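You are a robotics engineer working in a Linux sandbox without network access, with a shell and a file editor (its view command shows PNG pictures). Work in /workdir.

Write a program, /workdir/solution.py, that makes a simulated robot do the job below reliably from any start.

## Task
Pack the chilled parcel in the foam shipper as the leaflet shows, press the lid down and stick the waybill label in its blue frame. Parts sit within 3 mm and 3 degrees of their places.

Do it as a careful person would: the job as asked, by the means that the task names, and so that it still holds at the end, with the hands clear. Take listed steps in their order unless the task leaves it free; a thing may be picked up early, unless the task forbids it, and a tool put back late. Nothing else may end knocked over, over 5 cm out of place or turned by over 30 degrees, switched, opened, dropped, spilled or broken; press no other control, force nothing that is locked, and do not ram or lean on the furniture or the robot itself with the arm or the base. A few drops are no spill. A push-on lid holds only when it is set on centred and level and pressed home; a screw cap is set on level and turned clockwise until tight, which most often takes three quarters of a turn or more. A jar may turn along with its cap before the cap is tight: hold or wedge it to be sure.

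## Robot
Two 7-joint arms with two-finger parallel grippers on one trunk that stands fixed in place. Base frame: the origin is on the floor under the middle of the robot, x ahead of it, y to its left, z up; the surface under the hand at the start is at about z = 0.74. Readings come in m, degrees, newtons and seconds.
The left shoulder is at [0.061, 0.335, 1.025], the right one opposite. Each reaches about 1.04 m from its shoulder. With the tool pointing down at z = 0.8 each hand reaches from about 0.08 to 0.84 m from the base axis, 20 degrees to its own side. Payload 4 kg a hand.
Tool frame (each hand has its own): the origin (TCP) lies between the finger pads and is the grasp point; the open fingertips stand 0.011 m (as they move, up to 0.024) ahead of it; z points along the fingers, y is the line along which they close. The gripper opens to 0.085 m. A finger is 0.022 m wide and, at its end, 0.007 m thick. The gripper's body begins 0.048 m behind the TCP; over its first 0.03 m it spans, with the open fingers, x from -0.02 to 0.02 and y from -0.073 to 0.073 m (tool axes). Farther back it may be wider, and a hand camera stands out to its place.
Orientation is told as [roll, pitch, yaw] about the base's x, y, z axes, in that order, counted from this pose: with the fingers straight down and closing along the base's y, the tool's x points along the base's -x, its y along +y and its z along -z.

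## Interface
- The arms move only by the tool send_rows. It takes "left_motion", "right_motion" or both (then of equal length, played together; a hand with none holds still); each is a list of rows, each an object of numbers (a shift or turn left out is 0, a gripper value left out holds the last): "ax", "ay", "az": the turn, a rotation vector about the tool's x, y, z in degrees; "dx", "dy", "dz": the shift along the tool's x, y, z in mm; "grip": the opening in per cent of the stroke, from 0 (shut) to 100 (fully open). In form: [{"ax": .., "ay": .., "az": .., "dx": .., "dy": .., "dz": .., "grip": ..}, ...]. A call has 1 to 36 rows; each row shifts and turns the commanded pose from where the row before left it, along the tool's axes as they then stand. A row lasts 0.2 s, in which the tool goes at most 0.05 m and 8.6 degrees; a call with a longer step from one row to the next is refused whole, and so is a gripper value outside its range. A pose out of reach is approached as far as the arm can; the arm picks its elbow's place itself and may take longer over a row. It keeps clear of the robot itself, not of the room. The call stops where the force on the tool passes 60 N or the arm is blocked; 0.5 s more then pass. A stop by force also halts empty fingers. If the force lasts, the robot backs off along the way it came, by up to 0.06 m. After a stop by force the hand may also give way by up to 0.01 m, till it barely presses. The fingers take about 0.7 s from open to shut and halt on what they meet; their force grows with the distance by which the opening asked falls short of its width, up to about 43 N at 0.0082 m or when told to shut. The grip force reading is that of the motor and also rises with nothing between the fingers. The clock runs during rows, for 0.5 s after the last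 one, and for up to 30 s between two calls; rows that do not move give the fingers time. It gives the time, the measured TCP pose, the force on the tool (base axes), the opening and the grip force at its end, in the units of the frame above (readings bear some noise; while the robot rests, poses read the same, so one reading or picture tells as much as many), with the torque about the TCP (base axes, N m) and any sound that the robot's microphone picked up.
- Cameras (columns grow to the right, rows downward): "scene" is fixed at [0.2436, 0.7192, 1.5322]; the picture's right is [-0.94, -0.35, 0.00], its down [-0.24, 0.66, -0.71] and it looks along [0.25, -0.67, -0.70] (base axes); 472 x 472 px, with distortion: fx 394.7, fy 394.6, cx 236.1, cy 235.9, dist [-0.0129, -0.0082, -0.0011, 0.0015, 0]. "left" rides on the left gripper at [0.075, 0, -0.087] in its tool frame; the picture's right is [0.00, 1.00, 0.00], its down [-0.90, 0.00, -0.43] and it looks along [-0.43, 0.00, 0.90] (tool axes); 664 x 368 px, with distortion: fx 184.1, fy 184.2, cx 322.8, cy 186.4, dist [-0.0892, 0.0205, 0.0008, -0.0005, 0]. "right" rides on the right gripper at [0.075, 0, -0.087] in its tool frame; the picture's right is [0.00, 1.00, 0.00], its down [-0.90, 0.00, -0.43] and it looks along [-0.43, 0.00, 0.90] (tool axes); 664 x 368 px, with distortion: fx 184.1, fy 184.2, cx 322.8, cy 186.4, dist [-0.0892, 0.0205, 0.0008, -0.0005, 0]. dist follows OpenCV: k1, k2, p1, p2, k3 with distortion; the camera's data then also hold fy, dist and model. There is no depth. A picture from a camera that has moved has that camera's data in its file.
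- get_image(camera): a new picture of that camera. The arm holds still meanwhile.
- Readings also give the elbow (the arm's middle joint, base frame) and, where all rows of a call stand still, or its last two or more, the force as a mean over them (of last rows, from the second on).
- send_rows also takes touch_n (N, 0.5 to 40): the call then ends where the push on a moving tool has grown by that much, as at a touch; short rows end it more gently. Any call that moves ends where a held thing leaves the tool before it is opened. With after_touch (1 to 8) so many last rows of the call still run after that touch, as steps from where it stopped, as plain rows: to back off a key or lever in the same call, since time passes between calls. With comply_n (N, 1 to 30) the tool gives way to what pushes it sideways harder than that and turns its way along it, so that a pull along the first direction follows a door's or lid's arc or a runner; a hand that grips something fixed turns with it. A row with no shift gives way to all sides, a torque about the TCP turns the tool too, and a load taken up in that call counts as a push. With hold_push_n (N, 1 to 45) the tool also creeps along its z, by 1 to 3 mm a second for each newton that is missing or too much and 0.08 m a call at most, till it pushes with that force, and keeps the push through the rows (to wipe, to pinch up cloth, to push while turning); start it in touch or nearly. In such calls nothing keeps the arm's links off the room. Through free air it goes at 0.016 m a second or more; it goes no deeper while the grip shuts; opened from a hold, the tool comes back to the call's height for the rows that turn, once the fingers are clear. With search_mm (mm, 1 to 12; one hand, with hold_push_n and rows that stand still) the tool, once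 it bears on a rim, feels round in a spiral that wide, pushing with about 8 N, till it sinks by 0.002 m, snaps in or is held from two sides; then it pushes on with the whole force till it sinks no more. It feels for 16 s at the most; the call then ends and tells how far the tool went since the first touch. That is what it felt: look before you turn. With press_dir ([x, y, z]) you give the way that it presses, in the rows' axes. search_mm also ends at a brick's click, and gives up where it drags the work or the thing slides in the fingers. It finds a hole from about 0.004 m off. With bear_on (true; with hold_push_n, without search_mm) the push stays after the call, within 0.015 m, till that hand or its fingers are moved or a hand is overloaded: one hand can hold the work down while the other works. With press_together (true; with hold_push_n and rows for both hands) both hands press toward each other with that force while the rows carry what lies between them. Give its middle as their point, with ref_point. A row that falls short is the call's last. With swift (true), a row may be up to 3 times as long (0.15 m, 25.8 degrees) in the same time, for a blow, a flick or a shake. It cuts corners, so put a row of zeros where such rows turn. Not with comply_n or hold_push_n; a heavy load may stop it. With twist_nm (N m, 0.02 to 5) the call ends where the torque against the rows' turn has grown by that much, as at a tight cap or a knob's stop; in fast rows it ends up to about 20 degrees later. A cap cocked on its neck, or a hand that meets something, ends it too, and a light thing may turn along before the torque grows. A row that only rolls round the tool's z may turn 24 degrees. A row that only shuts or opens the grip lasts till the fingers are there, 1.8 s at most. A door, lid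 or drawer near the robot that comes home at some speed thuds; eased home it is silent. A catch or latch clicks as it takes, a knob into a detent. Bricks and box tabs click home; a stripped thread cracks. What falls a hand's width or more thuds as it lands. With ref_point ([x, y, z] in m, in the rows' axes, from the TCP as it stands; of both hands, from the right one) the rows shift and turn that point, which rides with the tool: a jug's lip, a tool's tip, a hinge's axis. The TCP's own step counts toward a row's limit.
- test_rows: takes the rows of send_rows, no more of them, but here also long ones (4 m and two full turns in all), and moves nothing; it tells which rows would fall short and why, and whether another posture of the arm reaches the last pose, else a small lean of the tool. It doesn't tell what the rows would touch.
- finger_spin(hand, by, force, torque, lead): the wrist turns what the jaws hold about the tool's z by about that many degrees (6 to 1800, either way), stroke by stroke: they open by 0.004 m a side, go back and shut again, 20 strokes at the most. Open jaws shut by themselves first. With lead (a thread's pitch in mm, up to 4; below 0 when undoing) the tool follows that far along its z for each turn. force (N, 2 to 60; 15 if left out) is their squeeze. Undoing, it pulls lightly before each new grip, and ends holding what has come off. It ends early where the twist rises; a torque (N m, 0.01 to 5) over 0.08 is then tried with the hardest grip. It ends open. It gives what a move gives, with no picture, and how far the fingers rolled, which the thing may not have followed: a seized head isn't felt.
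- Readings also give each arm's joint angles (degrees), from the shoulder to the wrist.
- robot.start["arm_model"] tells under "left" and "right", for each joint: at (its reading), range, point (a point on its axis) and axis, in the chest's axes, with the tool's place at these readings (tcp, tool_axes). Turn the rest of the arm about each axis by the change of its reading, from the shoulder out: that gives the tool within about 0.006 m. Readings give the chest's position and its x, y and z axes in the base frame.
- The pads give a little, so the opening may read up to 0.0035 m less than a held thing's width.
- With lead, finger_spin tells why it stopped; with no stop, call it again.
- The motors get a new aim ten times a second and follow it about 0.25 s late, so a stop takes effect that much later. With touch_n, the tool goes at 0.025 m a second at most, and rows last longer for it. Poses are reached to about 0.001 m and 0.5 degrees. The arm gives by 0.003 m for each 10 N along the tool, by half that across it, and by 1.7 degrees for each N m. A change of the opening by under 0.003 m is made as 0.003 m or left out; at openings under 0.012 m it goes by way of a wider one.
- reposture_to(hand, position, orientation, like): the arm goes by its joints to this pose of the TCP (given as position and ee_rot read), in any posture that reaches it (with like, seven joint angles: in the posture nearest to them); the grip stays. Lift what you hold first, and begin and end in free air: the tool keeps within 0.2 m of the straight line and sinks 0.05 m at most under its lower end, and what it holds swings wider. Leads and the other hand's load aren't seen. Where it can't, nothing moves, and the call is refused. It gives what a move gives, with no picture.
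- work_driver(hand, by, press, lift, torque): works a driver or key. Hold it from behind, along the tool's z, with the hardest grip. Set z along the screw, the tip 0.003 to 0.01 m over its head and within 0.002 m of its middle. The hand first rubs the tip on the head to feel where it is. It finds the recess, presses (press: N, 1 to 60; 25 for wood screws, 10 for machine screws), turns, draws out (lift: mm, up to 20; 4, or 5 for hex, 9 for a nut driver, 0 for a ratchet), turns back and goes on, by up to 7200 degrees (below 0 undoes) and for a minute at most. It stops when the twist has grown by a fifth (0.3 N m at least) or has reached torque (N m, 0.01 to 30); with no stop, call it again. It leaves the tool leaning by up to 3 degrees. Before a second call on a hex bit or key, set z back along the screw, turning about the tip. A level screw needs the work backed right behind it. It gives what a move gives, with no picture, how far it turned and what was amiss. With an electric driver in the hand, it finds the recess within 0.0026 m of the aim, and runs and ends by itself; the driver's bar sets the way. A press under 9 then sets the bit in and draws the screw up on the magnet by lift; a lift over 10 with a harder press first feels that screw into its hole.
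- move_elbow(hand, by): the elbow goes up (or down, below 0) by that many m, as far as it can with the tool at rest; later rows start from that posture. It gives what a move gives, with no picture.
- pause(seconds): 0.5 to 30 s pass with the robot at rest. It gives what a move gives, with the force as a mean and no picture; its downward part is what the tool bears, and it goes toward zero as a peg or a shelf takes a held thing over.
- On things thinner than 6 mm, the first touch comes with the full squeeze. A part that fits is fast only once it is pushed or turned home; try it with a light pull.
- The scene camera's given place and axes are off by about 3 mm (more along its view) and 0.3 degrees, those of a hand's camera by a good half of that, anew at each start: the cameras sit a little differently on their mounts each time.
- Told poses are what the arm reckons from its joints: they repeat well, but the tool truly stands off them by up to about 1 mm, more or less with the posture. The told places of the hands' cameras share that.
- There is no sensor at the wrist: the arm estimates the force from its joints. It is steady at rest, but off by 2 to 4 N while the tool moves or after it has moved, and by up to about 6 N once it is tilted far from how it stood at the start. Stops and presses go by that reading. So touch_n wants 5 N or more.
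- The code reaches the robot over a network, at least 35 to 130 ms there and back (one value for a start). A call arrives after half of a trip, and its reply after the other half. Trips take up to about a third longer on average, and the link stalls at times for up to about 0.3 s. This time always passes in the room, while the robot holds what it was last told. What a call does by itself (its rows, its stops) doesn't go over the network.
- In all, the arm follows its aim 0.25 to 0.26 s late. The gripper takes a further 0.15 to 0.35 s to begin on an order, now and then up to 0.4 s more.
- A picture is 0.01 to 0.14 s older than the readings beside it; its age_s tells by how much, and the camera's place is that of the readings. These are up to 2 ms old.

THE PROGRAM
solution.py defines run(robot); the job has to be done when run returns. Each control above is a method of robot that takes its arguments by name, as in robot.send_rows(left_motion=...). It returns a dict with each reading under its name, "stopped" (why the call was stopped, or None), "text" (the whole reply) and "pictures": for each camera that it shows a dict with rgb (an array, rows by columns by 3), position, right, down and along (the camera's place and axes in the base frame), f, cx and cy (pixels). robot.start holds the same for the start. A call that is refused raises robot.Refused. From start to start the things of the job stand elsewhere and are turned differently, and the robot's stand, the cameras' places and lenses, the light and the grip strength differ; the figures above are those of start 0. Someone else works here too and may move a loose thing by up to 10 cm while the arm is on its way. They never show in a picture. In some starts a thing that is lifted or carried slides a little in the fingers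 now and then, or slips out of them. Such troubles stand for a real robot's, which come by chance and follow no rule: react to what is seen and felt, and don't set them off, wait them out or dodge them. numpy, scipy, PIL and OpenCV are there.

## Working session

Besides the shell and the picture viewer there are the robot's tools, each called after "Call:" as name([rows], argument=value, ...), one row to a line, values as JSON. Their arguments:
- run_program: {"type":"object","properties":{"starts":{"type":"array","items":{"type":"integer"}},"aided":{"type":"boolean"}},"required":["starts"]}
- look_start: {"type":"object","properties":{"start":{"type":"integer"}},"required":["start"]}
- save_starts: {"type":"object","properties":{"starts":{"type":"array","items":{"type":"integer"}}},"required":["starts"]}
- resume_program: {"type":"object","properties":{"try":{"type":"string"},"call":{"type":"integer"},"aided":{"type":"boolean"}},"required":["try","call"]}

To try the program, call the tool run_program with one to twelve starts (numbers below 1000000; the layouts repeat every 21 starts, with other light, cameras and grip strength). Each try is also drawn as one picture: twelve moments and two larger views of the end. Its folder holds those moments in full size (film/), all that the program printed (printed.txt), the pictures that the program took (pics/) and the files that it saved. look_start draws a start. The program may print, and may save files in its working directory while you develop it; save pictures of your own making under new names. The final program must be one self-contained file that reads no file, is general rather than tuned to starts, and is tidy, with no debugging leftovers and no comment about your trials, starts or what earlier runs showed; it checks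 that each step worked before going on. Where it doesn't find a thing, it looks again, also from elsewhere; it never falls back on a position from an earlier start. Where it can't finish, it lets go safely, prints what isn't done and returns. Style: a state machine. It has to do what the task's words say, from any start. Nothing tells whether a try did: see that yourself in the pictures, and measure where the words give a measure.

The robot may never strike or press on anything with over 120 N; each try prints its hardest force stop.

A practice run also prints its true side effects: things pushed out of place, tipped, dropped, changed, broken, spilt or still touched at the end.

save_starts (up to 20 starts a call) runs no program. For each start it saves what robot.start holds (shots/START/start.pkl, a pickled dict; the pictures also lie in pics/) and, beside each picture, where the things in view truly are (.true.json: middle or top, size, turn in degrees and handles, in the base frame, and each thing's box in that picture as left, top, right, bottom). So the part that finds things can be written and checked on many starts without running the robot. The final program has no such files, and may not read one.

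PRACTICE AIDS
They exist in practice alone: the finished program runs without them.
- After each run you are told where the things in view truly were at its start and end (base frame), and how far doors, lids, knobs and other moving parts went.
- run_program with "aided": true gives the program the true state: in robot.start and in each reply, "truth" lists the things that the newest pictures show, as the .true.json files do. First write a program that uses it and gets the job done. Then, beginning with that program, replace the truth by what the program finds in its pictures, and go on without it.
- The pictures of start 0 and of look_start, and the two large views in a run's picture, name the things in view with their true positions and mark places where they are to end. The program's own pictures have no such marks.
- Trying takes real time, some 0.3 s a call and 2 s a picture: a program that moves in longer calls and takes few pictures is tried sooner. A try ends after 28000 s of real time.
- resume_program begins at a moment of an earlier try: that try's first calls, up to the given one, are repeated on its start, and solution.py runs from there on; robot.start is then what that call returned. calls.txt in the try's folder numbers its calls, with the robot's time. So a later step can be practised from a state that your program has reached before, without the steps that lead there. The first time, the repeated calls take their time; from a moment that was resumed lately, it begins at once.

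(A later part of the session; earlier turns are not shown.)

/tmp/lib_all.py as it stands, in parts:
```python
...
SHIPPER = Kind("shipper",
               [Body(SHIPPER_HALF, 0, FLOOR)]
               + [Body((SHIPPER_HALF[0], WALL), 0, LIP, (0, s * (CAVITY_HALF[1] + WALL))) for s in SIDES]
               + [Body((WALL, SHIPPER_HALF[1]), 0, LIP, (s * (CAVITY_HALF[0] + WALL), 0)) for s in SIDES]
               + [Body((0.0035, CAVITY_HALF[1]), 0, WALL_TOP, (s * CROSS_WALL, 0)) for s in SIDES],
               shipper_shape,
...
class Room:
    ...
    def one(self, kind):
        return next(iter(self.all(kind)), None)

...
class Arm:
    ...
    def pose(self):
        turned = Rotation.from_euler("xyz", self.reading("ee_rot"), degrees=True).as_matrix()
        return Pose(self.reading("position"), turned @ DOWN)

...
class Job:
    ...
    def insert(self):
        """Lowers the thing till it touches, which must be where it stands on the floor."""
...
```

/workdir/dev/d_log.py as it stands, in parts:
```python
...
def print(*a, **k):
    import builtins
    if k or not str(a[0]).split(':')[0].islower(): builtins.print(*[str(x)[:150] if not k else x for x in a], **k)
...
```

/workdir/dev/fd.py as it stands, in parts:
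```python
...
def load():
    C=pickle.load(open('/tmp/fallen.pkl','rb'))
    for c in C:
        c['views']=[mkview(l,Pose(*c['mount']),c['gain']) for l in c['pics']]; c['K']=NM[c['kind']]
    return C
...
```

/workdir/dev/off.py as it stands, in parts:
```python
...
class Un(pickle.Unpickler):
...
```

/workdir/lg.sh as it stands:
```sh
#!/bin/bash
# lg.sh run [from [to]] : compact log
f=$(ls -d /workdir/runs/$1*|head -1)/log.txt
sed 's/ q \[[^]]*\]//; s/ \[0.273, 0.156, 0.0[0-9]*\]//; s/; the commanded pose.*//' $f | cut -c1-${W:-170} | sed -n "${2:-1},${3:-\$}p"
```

```bash
cd /workdir; ./lg.sh 069_start55 | tail -60; cat dev/off.py; cat dev/show.py
```

```text
  #271 t399.4 send_ l n7 [0.4707, 0.2502, 1.0296] F [-0.4, 2.0, -0.6] w 0.0851 0.0 
  #272 pic left
  #274 t402.8 send_ l n13 [0.4909, 0.1103, 1.0296] F [-0.2, 3.0, 0.9] w 0.0851 0.1 
  #275 pic left
== take_stock #275 t402.8 
== choose #275 t402.8 
== survey #275 t402.8 
  #277 t408.0 send_ l n9 [0.4203, 0.4505, 1.0195] F [0.0, -1.4, -1.7] w 0.0851 0.1 
  #279 t411.3 send_ r n13 [0.6013, -0.3499, 1.029] F [-0.5, 0.4, 0.0] w 0.0851 0.1 
  #280 pic right
  #282 t413.6 send_ r n7 [0.6002, -0.11, 1.0291] F [-0.8, -0.8, 0.1] w 0.0851 0.1 
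  #283 pic right
  #285 t417.0 send_ r n13 [0.6109, 0.0243, 1.028] F [-0.8, 1.0, -0.2] w 0.0851 0.0 
  #286 pic right
  #288 t420.8 send_ r n13 [0.42, -0.4502, 1.0206] F [0.3, 0.5, -0.7] w 0.0851 0.1 
  #290 t424.1 send_ l n13 [0.6005, 0.3496, 1.0292] F [1.1, 2.4, 0.5] w 0.0851 0.1 
  #291 pic left
  #293 t426.4 send_ l n7 [0.6002, 0.11, 1.0299] F [0.8, -0.1, -0.2] w 0.0851 0.1 
  #294 pic left
  #296 t429.9 send_ l n13 [0.6118, -0.0242, 1.0292] F [-0.4, 2.0, -0.6] w 0.0851 0.0 
  #297 pic left
== take_stock #297 t429.9 
== choose #297 t429.9 
== survey #297 t429.9 
  #299 t436.3 send_ l n13 [0.4205, 0.4502, 1.0199] F [0.4, -0.4, -1.7] w 0.0851 0.0 
  #301 t439.5 send_ r n13 [0.5606, -0.4192, 1.0291] F [-0.9, -0.4, 0.0] w 0.0851 0.1 
  #302 pic right
  #304 t441.9 send_ r n7 [0.5596, -0.1799, 1.0289] F [0.8, -0.7, 0.2] w 0.0851 0.0 
  #305 pic right
  #307 t445.3 send_ r n13 [0.5794, -0.0392, 1.0293] F [0.4, 0.0, 0.4] w 0.0851 0.0 
  #308 pic right
  #310 t448.3 send_ r n11 [0.4201, -0.4507, 1.0204] F [1.2, 0.1, 0.2] w 0.0851 0.0 
  #312 t451.6 send_ l n13 [0.5606, 0.4198, 1.0293] F [-0.6, 0.7, -0.9] w 0.0851 0.1 
  #313 pic left
  #315 t453.9 send_ l n7 [0.5607, 0.1796, 1.0295] F [-1.4, 1.4, 0.1] w 0.0851 0.1 
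  #316 pic left
  #318 t457.3 send_ l n13 [0.5812, 0.0399, 1.0293] F [0.4, 0.7, 0.8] w 0.0851 0.0 
  #319 pic left
== take_stock #319 t457.3 
== choose #319 t457.3 
== survey #319 t457.3 
  #321 t463.2 send_ l n11 [0.4203, 0.4504, 1.0193] F [0.9, -0.3, -0.3] w 0.0851 0.0 
  #323 t466.5 send_ r n13 [0.4702, -0.4901, 1.0295] F [-1.9, -0.9, -0.2] w 0.0851 0.1 
  #324 pic right
  #326 t468.7 send_ r n7 [0.4702, -0.2496, 1.0289] F [-1.8, -0.2, -1.0] w 0.0851 0.1 
  #327 pic right
  #329 t472.1 send_ r n13 [0.49, -0.1103, 1.0288] F [-1.1, 0.1, -0.3] w 0.0851 0.0 
  #330 pic right
  #332 t474.7 send_ r n9 [0.4199, -0.4503, 1.0189] F [-0.4, -0.6, 0.2] w 0.0851 0.0 
  #334 t478.0 send_ l n13 [0.4715, 0.4896, 1.0291] F [-0.3, -1.4, 0.1] w 0.0851 0.0 
  #335 pic left
  #337 t480.3 send_ l n7 [0.4709, 0.2491, 1.0296] F [-1.6, 0.5, 0.6] w 0.0851 0.1 
  #338 pic left
  #340 t483.7 send_ l n13 [0.4919, 0.1097, 1.0291] F [0.0, 1.9, 0.5] w 0.0851 0.2 
  #341 pic left
== take_stock #341 t483.7 
== choose #341 t483.7 
== finish #341 t483.7 
  #343 t488.8 send_ l n9 [0.4207, 0.4502, 1.0193] F [0.2, -0.2, 0.2] w 0.0851 0.0 
== end t488.8
import glob,pickle,time,sys,os,json
_src=''.join(open(f).read() for f in sorted(glob.glob('/workdir/src/p*.py')))
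open('/tmp/lib_all.py','w').write(_src)
sys.path.insert(0,'/tmp')
from lib_all import *
np.set_printoptions(precision=4,suppress=True,linewidth=160)
DOWN=np.diag([-1.0,1.0,-1.0])
def tool(rd,h): return Pose(rd[h+'_position'],Rotation.from_euler('xyz',rd[h+'_ee_rot'],degrees=True).as_matrix()@DOWN)
def mkview(l,mount=None,gain=1.0):
    v=View(l[2],mount,gain)
    if l[1]!='scene': v.hide_fingers(tool(l[3],l[1]),l[3][l[1]+'_gripper_width'])
    return v
def gain_of(ls):
    c=np.vstack([mkview(l).table_colours() for l in ls])
    return TABLE_COLOUR/np.median(c,0)
def tpose(t):
    yaw=t['yaw']+(90 if t['name'] in('ice brick','waybill label') else 0)
    return Pose.flat(t['centre'][0],t['centre'][1],t['foot_top_z'][0],yaw)
def start_truth(s):
    out=[]
    for c in ('scene','left','right'):
        for t in json.load(open(f'/workdir/shots/{s%21}/pics/000_{c}.true.json'))['things']:
            if not any(o['name']==t['name'] and o['centre']==t['centre'] for o in out): out.append(t)
    return out
def overlay(v,items,sc=2):
    im=cv2.resize(np.clip(v.rgb,0,255).astype(np.uint8)[...,::-1].copy(),None,fx=sc,fy=sc,interpolation=cv2.INTER_CUBIC)
    m=cv2.resize(v.clear,None,fx=sc,fy=sc,interpolation=cv2.INTER_NEAREST)<0.5
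    im[m]=(im[m]*0.7+np.array([0,60,0])).astype(np.uint8)
    for shape,pose in items:
        for e in shape(pose.local(v.camera.p)):
            if len(e.points):
                for u in v.project(pose.at(e.points)):
                    cv2.circle(im,(int((u[0]+.5)*sc),int((u[1]+.5)*sc)),1,(255,0,255),-1)
    return im
KINDS={'foam shipper':SHIPPER,'foam lid':LID,'waybill label':LABEL,'chilli sauce bottle':CHILLI,'honey bottle':HONEY,'ice brick':BRICK}
def load_pics(run):
    run=glob.glob('/workdir/runs/'+run+'*')[0] if not run.startswith('/') else run
    out={}
    with open(run+'/pics.pkl','rb') as f:
        while True:
            try: l=pickle.load(f); out[l[5]]=l
            except EOFError: break
    return out
class Un(pickle.Unpickler):
    def persistent_load(s,p): return [k for k in (SHIPPER,LID,LABEL,RACK,CHILLI,HONEY,BRICK,LONG_DIVIDER,SHORT_DIVIDER) if k.name==p[1]][0] if p[0]=='kind' else PACKING[p[1]] if p[0]=='place' else LABEL_PLACE if p[0]=='labelplace' else None
    def find_class(s,m,n): return globals()[n] if n in globals() and isinstance(globals()[n],type) else super().find_class(m,n)
def load_snap(run,n=10**9):
    run=glob.glob('/workdir/runs/'+run+'*')[0] if not run.startswith('/') else run
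    fs=[f for f in sorted(glob.glob(run+'/snap/*.pkl'))]
    if not fs: return {'arms':[]}
    f=([f for f in fs if int(os.path.basename(f)[:4])<=n] or fs[:1])[-1]
    return Un(open(f,'rb')).load()
def runview(run,n,P=None):
    P=P or load_pics(run); l=P[n]; S=load_snap(run,n)
    a=[a for a in S['arms'] if a.hand==l[1]]
    return (mkview(l,a[0].mount,a[0].gain) if a else mkview(l)),l,S
# show.py out cols scale run:n,n,n [run:n ...]  (overlay of true poses if OV=1)
from off import *
ims=[]; sc=float(sys.argv[3])
for a in sys.argv[4:]:
    run,ns=a.split(':'); P=load_pics(run)
    for n in map(int,ns.split(',')):
        v,l,S=runview(run,n,P)
        if not os.environ.get('MASK'): v.clear[:]=1
        im=overlay(v,[],1); im=cv2.resize(im,None,fx=sc,fy=sc,interpolation=cv2.INTER_CUBIC)
        cv2.putText(im,'%s #%d %s %s'%(run,n,l[0],l[1]),(3,12),0,0.45,(0,255,255)); ims.append(im)
c=int(sys.argv[2]); H=max(i.shape[0] for i in ims);W=max(i.shape[1] for i in ims)
ims=[cv2.copyMakeBorder(i,0,H-i.shape[0],0,W-i.shape[1],0) for i in ims]
while len(ims)%c: ims.append(np.zeros_like(ims[0]))
cv2.imwrite('/workdir/v/'+sys.argv[1]+'.png',np.vstack([np.hstack(ims[i:i+c]) for i in range(0,len(ims),c)]))
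```

```bash
cd /workdir; ./lg.sh 069_start58 | grep -n "==\|!!" | head -150
```

```text
1:== survey #0 t0.0 
41:== take_stock #41 t51.9 
42:== choose #41 t51.9 
43:== approach #41 t51.9 long divider right pitch 12 lean 3 depth 30 cost 2
48:== take #46 t63.6 
54:== carry #51 t70.8 
58:== insert #54 t73.7 
63:== let_go #58 t83.3 
68:== inspect #61 t88.5 
72:== choose #62 t88.5 
73:== approach #62 t88.5 short divider right pitch 0 lean 3 depth 30 cost 1
77:== take #65 t91.1 
82:== carry #69 t97.3 
86:== insert #72 t101.4 
90:== let_go #75 t110.0 
95:== inspect #78 t115.5 
99:== choose #79 t115.5 
100:== approach #79 t115.5 short divider right pitch 0 lean 0 depth 30 cost 0
104:== take #82 t119.4 
109:== carry #86 t125.6 
113:== insert #89 t129.5 
117:== let_go #92 t138.1 
122:== inspect #95 t143.3 
126:== choose #96 t143.3 
127:== approach #96 t143.3 honey bottle right pitch 0 lean 0 depth 19 cost 0
130:== take #99 t145.6 
135:== carry #103 t151.6 
143:== insert #106 t154.5 
146:== let_go #108 t162.1 
151:== inspect #111 t166.3 
155:== choose #112 t166.3 
156:== approach #112 t166.3 honey bottle right pitch 0 lean 0 depth 19 cost 0
159:== take #115 t169.1 
165:== carry #120 t175.8 
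173:== insert #123 t179.0 
176:== let_go #125 t186.7 
181:== inspect #128 t191.0 
185:== choose #129 t191.0 
186:== approach #129 t191.0 chilli sauce bottle right pitch 0 lean 0 depth 19 cost 0
189:== take #132 t193.3 
194:== carry #136 t199.4 
202:== insert #139 t202.1 
206:== let_go #142 t210.8 
211:== inspect #145 t215.1 
215:== choose #146 t215.1 
216:== approach #146 t215.1 chilli sauce bottle right pitch 0 lean 0 depth 19 cost 1
219:== choose #149 t217.4 
220:== approach #149 t217.4 chilli sauce bottle right pitch 0 lean 0 depth 19 cost 1
223:== take #152 t219.6 
229:== carry #157 t226.8 
237:== insert #160 t229.4 
240:== let_go #162 t237.3 
245:== inspect #165 t241.6 
249:== choose #166 t241.6 
250:== approach #166 t241.6 chilli sauce bottle right pitch 0 lean 0 depth 19 cost 0
253:== take #169 t243.9 
259:== carry #174 t250.6 
271:== insert #177 t254.4 
275:== let_go #180 t264.1 
280:== inspect #183 t268.4 
284:== choose #184 t268.4 
285:== approach #184 t268.4 chilli sauce bottle right pitch 0 lean 0 depth 19 cost 1
288:== take #187 t271.4 
294:== carry #192 t278.6 
303:== insert #195 t282.0 
307:== let_go #198 t290.6 
312:== inspect #201 t294.8 
316:== choose #202 t294.8 
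317:== approach #202 t294.8 ice brick right pitch 0 lean 0 depth 18 cost 9
320:== take #205 t296.9 
325:== carry #209 t302.4 
327:!! setback the right arm was stopped on its way
328:== recover #211 t304.0 
331:== retry #213 t305.9 
332:== seek #213 t305.9 
347:== choose #231 t323.8 
349:== approach #231 t323.8 ice brick left pitch -90 lean 0 depth 40 cost 3
353:== take #236 t336.9 
358:== carry #240 t343.9 
359:== hand_over #240 t343.9 
367:== carry #249 t362.4 
377:== insert #254 t369.9 
380:== let_go #256 t377.9 
385:== inspect #259 t383.2 
389:== choose #260 t383.2 
390:== approach #260 t383.2 ice brick left pitch 19 lean 0 depth 18 cost 15
394:== take #265 t388.0 
402:== carry #272 t396.5 
412:== insert #276 t401.7 
415:== let_go #278 t409.7 
420:== inspect #281 t414.2 
424:== choose #282 t414.2 
425:== approach #282 t414.2 ice brick left pitch 0 lean 0 depth 18 cost 9
428:== take #285 t418.0 
433:== carry #289 t423.5 
442:== insert #292 t426.9 
445:== let_go #294 t434.4 
450:== inspect #297 t438.9 
454:== choose #298 t438.9 
455:== approach #298 t438.9 ice brick left pitch 0 lean 0 depth 18 cost 9
459:== take #302 t442.7 
464:== carry #306 t448.4 
466:!! setback the left arm was stopped on its way
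467:== recover #308 t450.2 
470:== retry #310 t452.2 
471:== seek #310 t452.2 
486:== choose #328 t466.8 
488:== drag #328 t466.8 
493:== seek #333 t483.7 
501:== choose #342 t489.8 
503:== approach #342 t489.8 ice brick left pitch 90 lean 0 depth 40 cost 4
505:== take #344 t497.7 
511:== carry #349 t505.7 
512:== hand_over #349 t505.7 
521:== carry #359 t522.6 
531:== insert #364 t529.0 
536:== let_go #368 t538.6 
541:== inspect #371 t543.0 
561:!! setback the ice brick isn't in its place
562:== recover #387 t556.5 
565:== seek #389 t558.5 
585:== choose #407 t572.8 
587:== survey #407 t572.8 
603:== take_stock #430 t601.7 
604:== seek #430 t601.7 
623:== choose #448 t620.9 
625:== approach #448 t620.9 ice brick right pitch -49 lean 0 depth 40 cost 0
627:== take #450 t628.6 
632:== carry #454 t634.7 
633:== hand_over #454 t634.7 
641:== carry #463 t652.5 
646:== seek_shipper #468 t660.8 
659:== carry #479 t671.7 
664:== seek_shipper #484 t678.4 
677:!! setback the shipper isn't in sight
678:== recover #495 t688.9 
681:== retry #497 t691.4 
682:== carry #497 t691.4 
687:== seek_shipper #502 t697.3 
700:!! setback the shipper isn't in sight
701:== recover #513 t706.8 
704:== retry #515 t709.2 
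705:== carry #515 t709.2 
710:== seek_shipper #520 t715.3 
723:!! setback the shipper isn't in sight
724:== recover #531 t724.7 
727:== retry #533 t727.1 
728:== carry #533 t727.1 
734:== seek_shipper #539 t733.9 
747:!! setback the shipper isn't in sight
```

```bash
cd /workdir; W=220 ./lg.sh 069_start58 500 680; ls runs/069_start58
```

```text
     fit[sight_shipper] share 1.00 n41 shift [-0.4, -0.2, 0.0] turn 0.2
== choose #342 t489.8 
     FOUND ice brick [0.768, 0.359, 0.75] tilt 90 True ('err', [-0.4, 1.1, -0.5], 'tilt', 90)
== approach #342 t489.8 ice brick left pitch 90 lean 0 depth 40 cost 4
  #344 t497.7 send_ l n13 [0.7541, 0.3758, 0.8221] F [-0.2, -0.6, -0.3] w 0.072 0.2 
== take #344 t497.7 
  #345 t498.6 send_ l n2 [0.7537, 0.3753, 0.8089] F [0.7, 0.1, -0.2] w 0.072 0.0 
  #346 t501.4 send_ l n11 [0.7533, 0.3753, 0.7636] F [1.3, 0.1, 0.2] w 0.072 0.2 
  #347 t502.4 send_ l n2 [0.7543, 0.3761, 0.7639] F [0.2, -0.3, 0.1] w 0.072 0.1 
  #348 t504.3 send_ l n1 [0.7543, 0.3761, 0.7639] F [0.5, -0.5, 0.1] w 0.0549 36.4 
  #349 t505.7 send_ l n4 [0.7543, 0.3759, 0.784] F [1.7, -1.3, -1.0] w 0.0549 37.2 
== carry #349 t505.7 
== hand_over #349 t505.7 
  #351 t509.5 send_ l n15 [0.5503, 0.024, 0.9666] F [0.7, -1.0, -0.1] w 0.0549 36.6 
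  #353 t512.8 send_ r n12 [0.6149, -0.1081, 1.0073] F [1.7, -0.6, 1.2] w 0.0364 0.0 
  #354 t513.8 send_ r n2 [0.6154, -0.1081, 1.0099] F [0.8, -1.3, 0.7] w 0.0364 0.0 
  #355 t514.9 send_ r n3 [0.5983, -0.0753, 0.9953] F [-0.4, 0.4, 0.5] w 0.0364 0.0 
  #356 t517.9 send_ r n12 [0.5781, -0.034, 0.9766] F [2.2, -0.9, 0.6] w 0.0364 0.1 
  #357 t519.1 send_ r n1 [0.5781, -0.0339, 0.9769] F [1.3, -0.1, 0.4] w 0.0192 37.0 
  #358 t520.3 send_ l n1 [0.5505, 0.0243, 0.9664] F [-0.4, -1.2, 0.1] w 0.066 0.0 
  #359 t522.6 send_ l n9 [0.5512, 0.0575, 1.0393] F [-0.8, -0.8, -0.8] w 0.066 0.2 
== carry #359 t522.6 
  #361 t525.9 send_ l n13 [0.4194, 0.4505, 1.0215] F [1.9, -0.4, 0.1] w 0.0848 0.0 
  #363 t529.0 send_ r n12 [0.5524, -0.0217, 0.9295] F [1.5, 0.1, 0.2] w 0.0189 36.8 
  #364 pic right | true-believed tool [-0.6, 0.4, 1.5] yaw 0.0 tilt 0 | shipper [1.0, -0.5] 0.0
     fit[note_slide] share 0.99 n81 shift [-0.2, 1.2, 1.2] turn 0.0
     fit[note_slide] share 0.99 n81 shift [-0.3, 1.2, 1.3] turn 0.0
     fit[note_slide] share 0.99 n81 shift [-0.3, 1.2, 1.3] turn 0.0
     fit[note_slide] share 0.96 n84 shift [-0.6, 1.2, 2.5] turn 0.0
     fit[note_slide] share 0.99 n81 shift [-0.2, 1.2, 1.2] turn 0.0
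     fit[sight_shipper] share 0.98 n110 shift [0.8, -2.7, 0.0] turn 0.3
== insert #364 t529.0 
  #365 t531.9 send_ r n11 [0.552, -0.0235, 0.8826] F [1.1, 0.9, -0.7] w 0.0189 37.2 
  #366 t532.9 send_ r n2 [0.552, -0.0235, 0.8824] F [1.1, 0.7, -0.7] w 0.0189 36.6 
  #367 t533.9 send_ r n2 [0.5514, -0.0228, 0.8817] F [0.7, 0.3, 0.2] w 0.0189 36.4 
  #368 t538.6 send_ r n23 [0.5509, -0.0211, 0.829] F [1.1, 0.6, 0.8] w 0.0189 36.8 stopped in row 21 (right hand): the force on the tool changed by as much as was asked
== let_go #368 t538.6 
     LETGO [-0.0, -0.2, 0.0]
  #369 t539.8 send_ r n1 [0.5509, -0.0211, 0.8289] F [1.4, 0.7, -0.2] w 0.026 0.0 
  #370 t541.6 send_ r n6 [0.5508, -0.0209, 0.8947] F [1.0, 0.6, -1.2] w 0.026 0.2 
  #371 t543.0 send_ r n1 [0.5509, -0.021, 0.8947] F [0.7, 0.6, -1.2] w 0.0852 0.1 
== inspect #371 t543.0 
  #372 pic right | true-believed box [0.1, -0.3, 0.0] yaw -0.2 tilt 0 | shipper [0.3, 2.2] -0.3
     fit[sight_shipper] share 0.54 n105 shift [-1.0, -3.1, 0.0] turn 0.0
  #374 t545.5 send_ r n8 [0.4236, -0.0704, 0.8699] F [1.9, 0.1, -0.6] w 0.0852 0.2 
  #375 pic right | true-believed box [0.1, -0.3, 0.0] yaw -0.2 tilt 0 | shipper [0.3, 2.2] -0.3
  #377 t548.0 send_ r n6 [0.5741, -0.137, 0.9087] F [0.3, 0.6, 0.8] w 0.0852 0.0 
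  #378 pic right | true-believed box [0.1, -0.3, 0.0] yaw -0.2 tilt 0 | shipper [0.3, 2.2] -0.3
  #380 t550.0 send_ r n6 [0.5563, -0.2992, 0.8704] F [1.5, 0.6, -1.2] w 0.0852 0.1 
  #381 pic right | true-believed box [0.1, -0.3, 0.0] yaw -0.2 tilt 0 | shipper [0.3, 2.2] -0.3
     fit[sight_shipper] share 0.41 n275 shift [0.7, -4.1, 0.0] turn 0.5
     fit[sight_shipper] share 0.89 n262 shift [1.3, -0.6, 0.0] turn 1.3
     fit[sight_shipper] share 0.66 n277 shift [0.9, -0.0, 0.0] turn 1.2
     fit[sight_shipper] share 0.75 n235 shift [1.6, 2.9, 0.0] turn 1.3
     fit[sight_shipper] share 0.72 n239 shift [-1.7, 5.5, 0.0] turn 1.2
  #383 t553.1 send_ r n8 [0.5226, -0.02, 0.9051] F [0.7, 0.0, -1.4] w 0.0852 0.0 
  #384 pic right | true-believed box [-17.3, -2.0, 0.0] yaw -0.2 tilt 0 | shipper [0.2, 0.0] -0.3
     fit[stands_packed] share 0.17 n70 shift [0.8, -0.3, 0.0] turn 0.0
  #386 t556.5 send_ r n13 [0.534, 0.0213, 0.905] F [1.6, -1.0, -0.8] w 0.0852 0.2 
  #387 pic right | true-believed box [-17.3, -2.0, 0.0] yaw -0.2 tilt 0 | shipper [0.2, 0.0] -0.3
     fit[stands_packed] share 0.29 n79 shift [-0.4, -3.0, 0.0] turn 1.9
!! setback the ice brick isn't in its place
== recover #387 t556.5 
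  #388 t557.6 send_ r n2 [0.534, 0.0212, 0.9049] F [1.4, -0.9, -0.8] w 0.0852 0.0 
  #389 t558.5 send_ l n2 [0.4198, 0.4501, 1.0212] F [1.1, -2.3, 0.1] w 0.0848 0.1 
== seek #389 t558.5 
  #391 t561.7 send_ r n12 [0.4459, 0.1112, 0.9184] F [1.4, 0.4, -2.2] w 0.0852 0.0 
  #392 pic right
  #394 t563.7 send_ r n6 [0.5437, -0.0209, 0.9581] F [-0.4, 1.4, -0.7] w 0.0852 0.1 
  #395 pic right
  #397 t565.9 send_ r n6 [0.4472, -0.1531, 0.9193] F [1.6, 0.8, -2.0] w 0.0852 0.0 
  #398 pic right
     fit[sight_shipper] share 0.43 n282 shift [2.2, -3.1, 0.0] turn 0.1
  #400 t568.1 send_ r n4 [0.4759, -0.2631, 0.8697] F [0.9, 0.0, -0.4] w 0.0852 0.0 
  #401 pic right
  #403 t570.7 send_ r n6 [0.5728, -0.13, 0.9092] F [0.4, -0.4, -0.4] w 0.0852 0.2 
  #404 pic right
  #406 t572.8 send_ r n6 [0.4755, 0.0009, 0.8695] F [1.8, -0.2, -0.5] w 0.0852 0.1 
  #407 pic right
     fit[sight_shipper] share 0.44 n253 shift [2.0, -3.7, 0.0] turn 0.1
     fit[sight_shipper] share 0.73 n250 shift [0.7, 1.2, 0.0] turn 1.2
     fit[sight_shipper] share 0.54 n256 shift [0.3, 0.9, 0.0] turn 1.2
     fit[sight_shipper] share 0.54 n252 shift [1.1, 4.6, 0.0] turn 1.2
     fit[sight_shipper] share 0.51 n239 shift [-2.3, -0.1, 0.0] turn 1.1
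     fit[locate] share 0.69 n237 shift [0.7, -1.0, 0.0] turn 0.3
== choose #407 t572.8 
     FOUND ice brick [0.551, -0.022, 0.789] tilt 1 False ('err', [-0.4, 1.0, 0.0], 'tilt', 0)
== survey #407 t572.8 
  #409 t580.3 send_ r n12 [0.4203, -0.4501, 1.0204] F [0.9, 1.4, -0.2] w 0.0852 0.0 
  #411 t583.5 send_ l n13 [0.4703, 0.49, 1.0306] F [0.1, -1.4, -0.2] w 0.0848 0.1 
  #412 pic left
  #414 t585.7 send_ l n7 [0.4695, 0.2492, 1.0317] F [0.9, -0.8, 0.1] w 0.0848 0.0 
  #415 pic left
  #417 t589.1 send_ l n13 [0.4895, 0.1103, 1.0324] F [0.8, 0.3, -0.7] w 0.0848 0.1 
  #418 t590.0 send_ l n2 [0.4901, 0.1092, 1.0299] F [1.7, -0.4, -1.2] w 0.0848 0.1 
  #419 pic left
  #421 t592.8 send_ l n9 [0.4196, 0.4504, 1.02] F [1.6, -2.0, -1.5] w 0.0848 0.1 
  #423 t596.0 send_ r n13 [0.4708, -0.4899, 1.03] F [0.7, 0.5, -0.9] w 0.0852 0.0 
  #424 pic right
  #426 t598.4 send_ r n7 [0.4702, -0.2494, 1.0296] F [-0.1, -0.4, -0.4] w 0.0852 0.1 
  #427 pic right
  #429 t601.7 send_ r n13 [0.4907, -0.1097, 1.0299] F [1.5, 0.2, -1.1] w 0.0852 0.1 
  #430 pic right
== take_stock #430 t601.7 
== seek #430 t601.7 
  #432 t609.0 send_ r n12 [0.3983, -0.2073, 0.9678] F [3.4, 0.2, -1.9] w 0.0852 0.1 
  #433 pic right
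  #435 t611.8 send_ r n6 [0.5614, -0.2246, 1.007] F [0.0, 0.3, -0.2] w 0.0852 0.0 
  #436 pic right
  #438 t614.5 send_ r n6 [0.626, -0.0748, 0.9675] F [2.2, 0.1, -0.8] w 0.0852 0.1 
  #439 pic right
     fit[sight_shipper] share 0.26 n141 shift [-5.1, 0.2, 0.0] turn 0.2
  #441 t616.8 send_ r n6 [0.5502, 0.0377, 0.9178] F [1.1, 0.2, -1.1] w 0.0852 0.1 
  #442 pic right
  #444 t618.9 send_ r n6 [0.5735, -0.1282, 0.9151] F [0.1, 1.7, 0.5] w 0.0852 0.1 
  #445 pic right
  #447 t620.9 send_ r n6 [0.4191, -0.1916, 0.9194] F [1.2, 1.1, -0.6] w 0.0852 0.2 
  #448 pic right
     fit[sight_shipper] share 0.23 n185 shift [-4.9, 0.1, 0.0] turn 0.1
     fit[sight_shipper] share 0.89 n161 shift [1.5, 1.0, 0.0] turn 1.2
     fit[sight_shipper] share 0.83 n162 shift [1.1, -3.8, 0.0] turn 1.2
     fit[sight_shipper] share 0.80 n162 shift [1.9, -1.6, 0.0] turn 1.2
     fit[sight_shipper] share 0.67 n154 shift [-1.4, 2.1, 0.0] turn 1.2
== choose #448 t620.9 
     FOUND ice brick [0.563, -0.239, 0.812] tilt 130 True ('err', [-14.3, 0.6, -22.7], 'tilt', 0)
== approach #448 t620.9 ice brick right pitch -49 lean 0 depth 40 cost 0
  #450 t628.6 send_ r n8 [0.579, -0.2377, 0.8945] F [0.1, 0.2, 0.3] w 0.0368 0.1 
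== take #450 t628.6 
  #451 t629.6 send_ r n2 [0.5787, -0.2383, 0.8817] F [0.4, 1.1, -0.9] w 0.0368 0.0 
  #452 t632.2 send_ r n10 [0.5786, -0.2382, 0.8363] F [1.2, -0.1, 1.3] w 0.0368 0.0 
  #453 t633.4 send_ r n1 [0.5787, -0.2382, 0.8365] F [1.2, -0.3, 1.4] w 0.0192 36.2 
  #454 t634.7 send_ r n4 [0.5792, -0.2385, 0.8568] F [0.8, 0.4, -2.0] w 0.0192 36.6 
== carry #454 t634.7 
== hand_over #454 t634.7 
  #456 t639.2 send_ r n19 [0.5751, -0.0247, 0.9564] F [-0.4, -0.5, -0.7] w 0.0192 36.7 
  #458 t643.8 send_ l n18 [0.4876, 0.0943, 1.0125] F [1.6, -0.7, -0.1] w 0.0364 0.0 
  #459 t645.2 send_ l n4 [0.5101, 0.0656, 0.9959] F [-0.2, -1.6, -0.1] w 0.0364 0.0 
  #460 t647.9 send_ l n11 [0.5376, 0.0288, 0.9759] F [-0.7, -1.0, -0.1] w 0.0364 0.1 
  #461 t649.1 send_ l n1 [0.5377, 0.0291, 0.976] F [-0.1, -0.5, 0.3] w 0.0192 36.7 
  #462 t650.1 send_ r n1 [0.5751, -0.0249, 0.9567] F [0.0, -0.6, 0.4] w 0.0304 0.0 
  #463 t652.5 send_ r n9 [0.6031, -0.0926, 0.9888] F [0.4, 1.1, 0.6] w 0.0304 0.0 
== carry #463 t652.5 
  #465 t656.5 send_ r n16 [0.4204, -0.4506, 1.0204] F [0.6, 0.0, -0.6] w 0.0848 0.0 
  #467 t660.8 send_ l n18 [0.5473, 0.0155, 0.9291] F [-1.2, -1.2, 0.1] w 0.0189 37.1 
  #468 pic left | true-believed tool [-8.3, -0.5, -25.9] yaw -0.4 tilt 130 | shipper [0.4, 0.2] -0.3
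     fit[sight_shipper] share 0.25 n12 shift [-1.6, -0.0, 0.0] turn 0.5
== seek_shipper #468 t660.8 
  #470 t664.3 send_ l n12 [0.4194, 0.4498, 1.0202] F [-0.1, -1.4, -1.5] w 0.0189 36.8 
  #472 t666.6 send_ r n7 [0.4737, -0.2638, 0.8896] F [1.6, 1.5, -0.5] w 0.0848 0.1 
  #473 pic right | true-believed tool [-8.3, -0.2, -25.7] yaw -0.2 tilt 130 | shipper [0.4, 0.2] -0.3
  #475 t668.8 send_ r n6 [0.5728, -0.1316, 0.9097] F [-0.9, -0.3, -0.5] w 0.0848 0.1 
  #476 pic right | true-believed tool [-8.3, -0.0, -25.7] yaw -0.2 tilt 130 | shipper [0.4, 0.2] -0.3
  #478 t671.7 send_ r n6 [0.4733, 0.0011, 0.8905] F [1.1, -0.2, -1.0] w 0.0848 0.0 
  #479 pic right | true-believed tool [-8.4, -0.2, -25.7] yaw -0.2 tilt 130 | shipper [0.4, 0.2] -0.3
     fit[sight_shipper] share 0.09 n55 shift [-4.0, 0.1, 0.0] turn 0.4
     fit[sight_shipper] share 0.80 n46 shift [0.9, 1.1, 0.0] turn 1.2
     fit[sight_shipper] share 0.61 n41 shift [0.6, 6.4, 0.0] turn 1.2
     fit[sight_shipper] share 0.49 n43 shift [1.3, -0.0, 0.0] turn 1.3
     fit[sight_shipper] share 0.49 n39 shift [-1.8, -0.2, 0.0] turn 1.4
== carry #479 t671.7 
  #481 t675.5 send_ r n12 [0.4209, -0.4507, 1.0206] F [0.4, 2.5, -0.5] w 0.0848 0.1 
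  #483 t678.4 send_ l n10 [0.5419, 0.0693, 0.9298] F [1.2, -1.1, -1.0] w 0.0189 37.1 
  #484 pic left | true-believed tool [-8.9, 0.5, -26.2] yaw -0.3 tilt 130 | shipper [0.8, 0.3] -0.3
     fit[sight_shipper] share 0.00 n5 shift [0.0, 0.0, 0.0] turn 0.0
== seek_shipper #484 t678.4 
  #486 t681.4 send_ l n10 [0.4195, 0.4501, 1.0206] F [1.5, -1.3, -1.5] w 0.0189 36.6 
  #488 t683.7 send_ r n7 [0.4733, -0.2638, 0.8907] F [-0.3, -0.4, -1.1] w 0.0848 0.0 
  #489 pic right | true-believed tool [-8.5, 0.4, -25.5] yaw 0.2 tilt 130 | shipper [0.8, 0.3] -0.3
  #491 t686.1 send_ r n6 [0.5727, -0.1311, 0.9092] F [-0.9, -0.2, 0.6] w 0.0848 0.1 
  #492 pic right | true-believed tool [-8.5, 0.3, -25.5] yaw 0.2 tilt 130 | shipper [0.8, 0.3] -0.3
  #494 t688.9 send_ r n6 [0.4734, -0.0002, 0.8898] F [1.6, 0.2, 0.7] w 0.0848 0.0 
  #495 pic right | true-believed tool [-8.5, 0.2, -25.5] yaw 0.3 tilt 130 | shipper [0.8, 0.3] -0.3
     fit[sight_shipper] share 0.08 n36 shift [-0.3, 4.1, 0.0] turn 2.2
     fit[sight_shipper] share 0.00 n0 shift [0.0, 0.0, 0.0] turn 0.0
     fit[sight_shipper] share 0.00 n1 shift [0.0, 0.0, 0.0] turn 0.0
     fit[sight_shipper] share 0.00 n1 shift [0.0, 0.0, 0.0] turn 0.0
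     fit[sight_shipper] share 0.00 n5 shift [0.0, 0.0, 0.0] turn 0.0
!! setback the shipper isn't in sight
== recover #495 t688.9 
  #496 t690.4 send_ r n2 [0.4733, -0.0002, 0.8899] F [1.6, 0.3, 0.6] w 0.0848 0.0 
  #497 t691.4 send_ l n2 [0.4196, 0.4501, 1.0204] F [0.3, -0.6, -2.0] w 0.0189 36.6 
calls.txt
film
film.png
log.txt
pics
pics.pkl
printed.txt
snap
solution.py
```

```bash
cd /workdir/dev; cat > /tmp/a.py <<'E'
import sys; sys.path.insert(0,'/workdir/dev')
from off import *
for run in ('069_start58','069_start61','069_start63','069_start54'):
    print(run)
    for f in sorted(glob.glob('/workdir/runs/%s/snap/*choose*'%run))[8:]:
        S=Un(open(f,'rb')).load(); R=S['room'].one(SHIPPER).pose.R
        print('  ',os.path.basename(f),'%.1e'%np.abs(R@R.T-np.eye(3)).max(), end='')
    print()
E
python3 /tmp/a.py; cd ..; ./lg.sh 069_start61 | grep -A12 -n "== press_lid" | head -60
```

```text
069_start58
   0166_choose.pkl 1.8e-09   0184_choose.pkl 1.6e-08   0202_choose.pkl 1.5e-07   0231_choose.pkl 1.3e-06   0260_choose.pkl 1.2e-05   0282_choose.pkl 1.1e-04   0298_choose.pkl 9.6e-04   0328_choose.pkl 8.7e-03   0342_choose.pkl 2.6e-02   0407_choose.pkl 3.7e-01   0448_choose.pkl 8.7e-01   0628_choose.pkl 2.5e+00   0653_choose.pkl 2.5e+00   0804_choose.pkl 2.5e+00
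069_start61
   0192_choose.pkl 5.9e-08   0208_choose.pkl 5.3e-07   0225_choose.pkl 4.8e-06   0247_choose.pkl 4.3e-05   0266_choose.pkl 3.8e-04   0283_choose.pkl 3.5e-03   0304_choose.pkl 2.2e-16   0320_choose.pkl 1.7e-18   0346_choose.pkl 1.7e-18   0353_choose.pkl 1.1e-16   0358_choose.pkl 2.2e-16   0363_choose.pkl 4.4e-16   0368_choose.pkl 2.2e-16   0373_choose.pkl 2.2e-16   0378_choose.pkl 7.4e-19   0383_choose.pkl 4.7e-19   0388_choose.pkl 2.2e-16   0393_choose.pkl 2.2e-16   0398_choose.pkl 1.2e-19   0403_choose.pkl 2.2e-16   0408_choose.pkl 2.2e-16   0413_choose.pkl 2.2e-16   0418_choose.pkl 1.1e-16   0423_choose.pkl 4.4e-16   0428_choose.pkl 3.3e-16   0433_choose.pkl 2.2e-16   0438_choose.pkl 2.2e-16   0443_choose.pkl 2.2e-16
069_start63
   0194_choose.pkl 2.9e-08   0212_choose.pkl 2.6e-07   0232_choose.pkl 2.4e-06   0248_choose.pkl 2.1e-05   0299_choose.pkl 6.3e-05   0313_choose.pkl 6.3e-05   0329_choose.pkl 6.3e-05   0346_choose.pkl 5.7e-04   0378_choose.pkl 5.7e-04   0410_choose.pkl 5.7e-04   0441_choose.pkl 5.7e-04
069_start54
   0178_choose.pkl 2.0e-08   0194_choose.pkl 1.8e-07   0213_choose.pkl 1.6e-06   0231_choose.pkl 1.4e-05   0249_choose.pkl 1.3e-04   0265_choose.pkl 1.2e-03   0289_choose.pkl 2.2e-16   0303_choose.pkl 3.9e-19   0332_choose.pkl 3.9e-19   0384_choose.pkl 2.2e-16
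485:== press_lid #304 t440.7 
486-  #306 t444.8 send_ l n13 [0.4195, 0.4489, 1.0192] F [0.2, 0.0, 0.7] w 0.0853 0.1 
487-  #308 t447.8 send_ r n12 [0.6299, -0.0206, 0.9024] F [-2.7, 1.1, 1.2] w 0.0 15.3 
488-  #309 t449.6 send_ r n6 [0.6299, -0.0208, 0.8752] F [-2.1, 1.8, 2.5] w 0.0 15.6 
489-  #310 t452.1 send_ r n10 [0.6322, -0.0189, 0.8619] F [-6.3, -2.8, 34.0] w 0.0 10.8 
490-  #311 t453.7 send_ r n5 [0.6301, -0.0202, 0.8823] F [-0.8, -0.7, 0.4] w 0.0 15.0 
491-  #312 t455.2 send_ r n5 [0.6301, -0.0802, 0.8761] F [-0.4, 0.6, 2.6] w 0.0 14.8 
492-  #313 t457.8 send_ r n10 [0.6317, -0.0797, 0.8634] F [-3.1, -0.6, 16.5] w 0.0 10.8 
493-  #314 t459.4 send_ r n5 [0.6303, -0.0806, 0.8981] F [0.5, 1.2, -1.8] w 0.0 14.7 
494-  #315 t461.5 send_ r n8 [0.6268, 0.0406, 0.8756] F [-2.3, 1.5, 0.5] w 0.0 15.8 
495-  #316 t464.1 send_ r n10 [0.6277, 0.0421, 0.8632] F [-2.1, 1.2, 15.5] w 0.0 10.6 
496-  #317 t465.6 send_ r n5 [0.6265, 0.0404, 0.8941] F [0.4, 0.4, 0.3] w 0.0 15.1 
497-== inspect_lid #317 t465.6 
```

```bash
cd /workdir; ./lg.sh 069_start63 | grep -n "==\|!!\|FOUND" | tail -70
```

```text
295:== choose #194 t281.4 
296:== approach #194 t281.4 chilli sauce bottle right pitch 0 lean 0 depth 19 cost 1
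299:== take #197 t284.7 
306:== carry #203 t292.1 
314:== insert #206 t295.8 
317:== let_go #208 t303.4 
322:== inspect #211 t307.7 
326:== choose #212 t307.7 
327:== approach #212 t307.7 ice brick left pitch 29 lean 0 depth 18 cost 14
331:== take #217 t314.5 
337:== carry #222 t321.1 
347:== insert #226 t328.0 
350:== let_go #228 t335.9 
355:== inspect #231 t340.4 
359:== choose #232 t340.4 
360:== approach #232 t340.4 ice brick left pitch 10 lean 0 depth 18 cost 12
363:== take #235 t344.0 
368:== carry #239 t349.5 
377:== insert #242 t353.6 
380:== let_go #244 t361.5 
385:== inspect #247 t366.2 
389:== choose #248 t366.2 
390:== approach #248 t366.2 ice brick left pitch 0 lean 0 depth 18 cost 9
393:== take #251 t370.3 
398:== carry #255 t375.6 
400:!! setback the left arm was stopped on its way
401:== recover #257 t378.2 
404:== retry #259 t380.1 
405:== seek #259 t380.1 
413:== survey #268 t387.0 
428:== take_stock #290 t412.1 
429:== seek #290 t412.1 
437:== choose #299 t427.1 
438:     FOUND ice brick [0.324, 0.469, 0.75] tilt 90 False ('err', [-0.1, 0.3, -0.5], 'tilt', 90)
439:== approach #299 t427.1 ice brick left pitch 29 lean 0 depth 28 cost 4
442:!! setback the ice brick isn't where it was
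443:== recover #302 t431.5 
446:== seek #304 t433.8 
454:== choose #313 t439.1 
455:     FOUND ice brick [0.88, 0.264, 0.774] tilt 0 False ('err', [-0.1, 0.1, 0.0], 'tilt', 0)
456:== approach #313 t439.1 ice brick left pitch 29 lean 0 depth 28 cost 4
459:== take #316 t441.7 
464:== carry #320 t448.1 
472:== insert #323 t451.2 
476:== let_go #326 t459.4 
481:== choose #329 t463.6 
482:== approach #329 t463.6 ice brick left pitch 0 lean 0 depth 18 cost 9
485:== take #332 t467.7 
490:== carry #336 t473.3 
499:== insert #339 t476.4 
503:== let_go #342 t484.9 
508:== inspect #345 t490.8 
512:== choose #346 t490.8 
513:== survey #346 t490.8 
529:== take_stock #369 t518.2 
530:== seek #369 t518.2 
538:== choose #378 t533.4 
539:     FOUND ice brick [0.324, 0.469, 0.75] tilt 90 False ('err', [-0.1, 0.1, -0.5], 'tilt', 90)
540:== survey #378 t533.4 
555:== take_stock #399 t556.3 
556:== seek #399 t556.3 
565:== choose #410 t571.0 
566:     FOUND ice brick [0.324, 0.469, 0.75] tilt 90 False ('err', [-0.2, 0.3, -0.5], 'tilt', 90)
567:== survey #410 t571.0 
581:== take_stock #430 t591.6 
582:== seek #430 t591.6 
591:== choose #441 t605.7 
592:     FOUND ice brick [0.324, 0.469, 0.75] tilt 90 False ('err', [0.0, 0.3, -0.5], 'tilt', 90)
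593:== finish #441 t605.7 
595:== end t610.5
```

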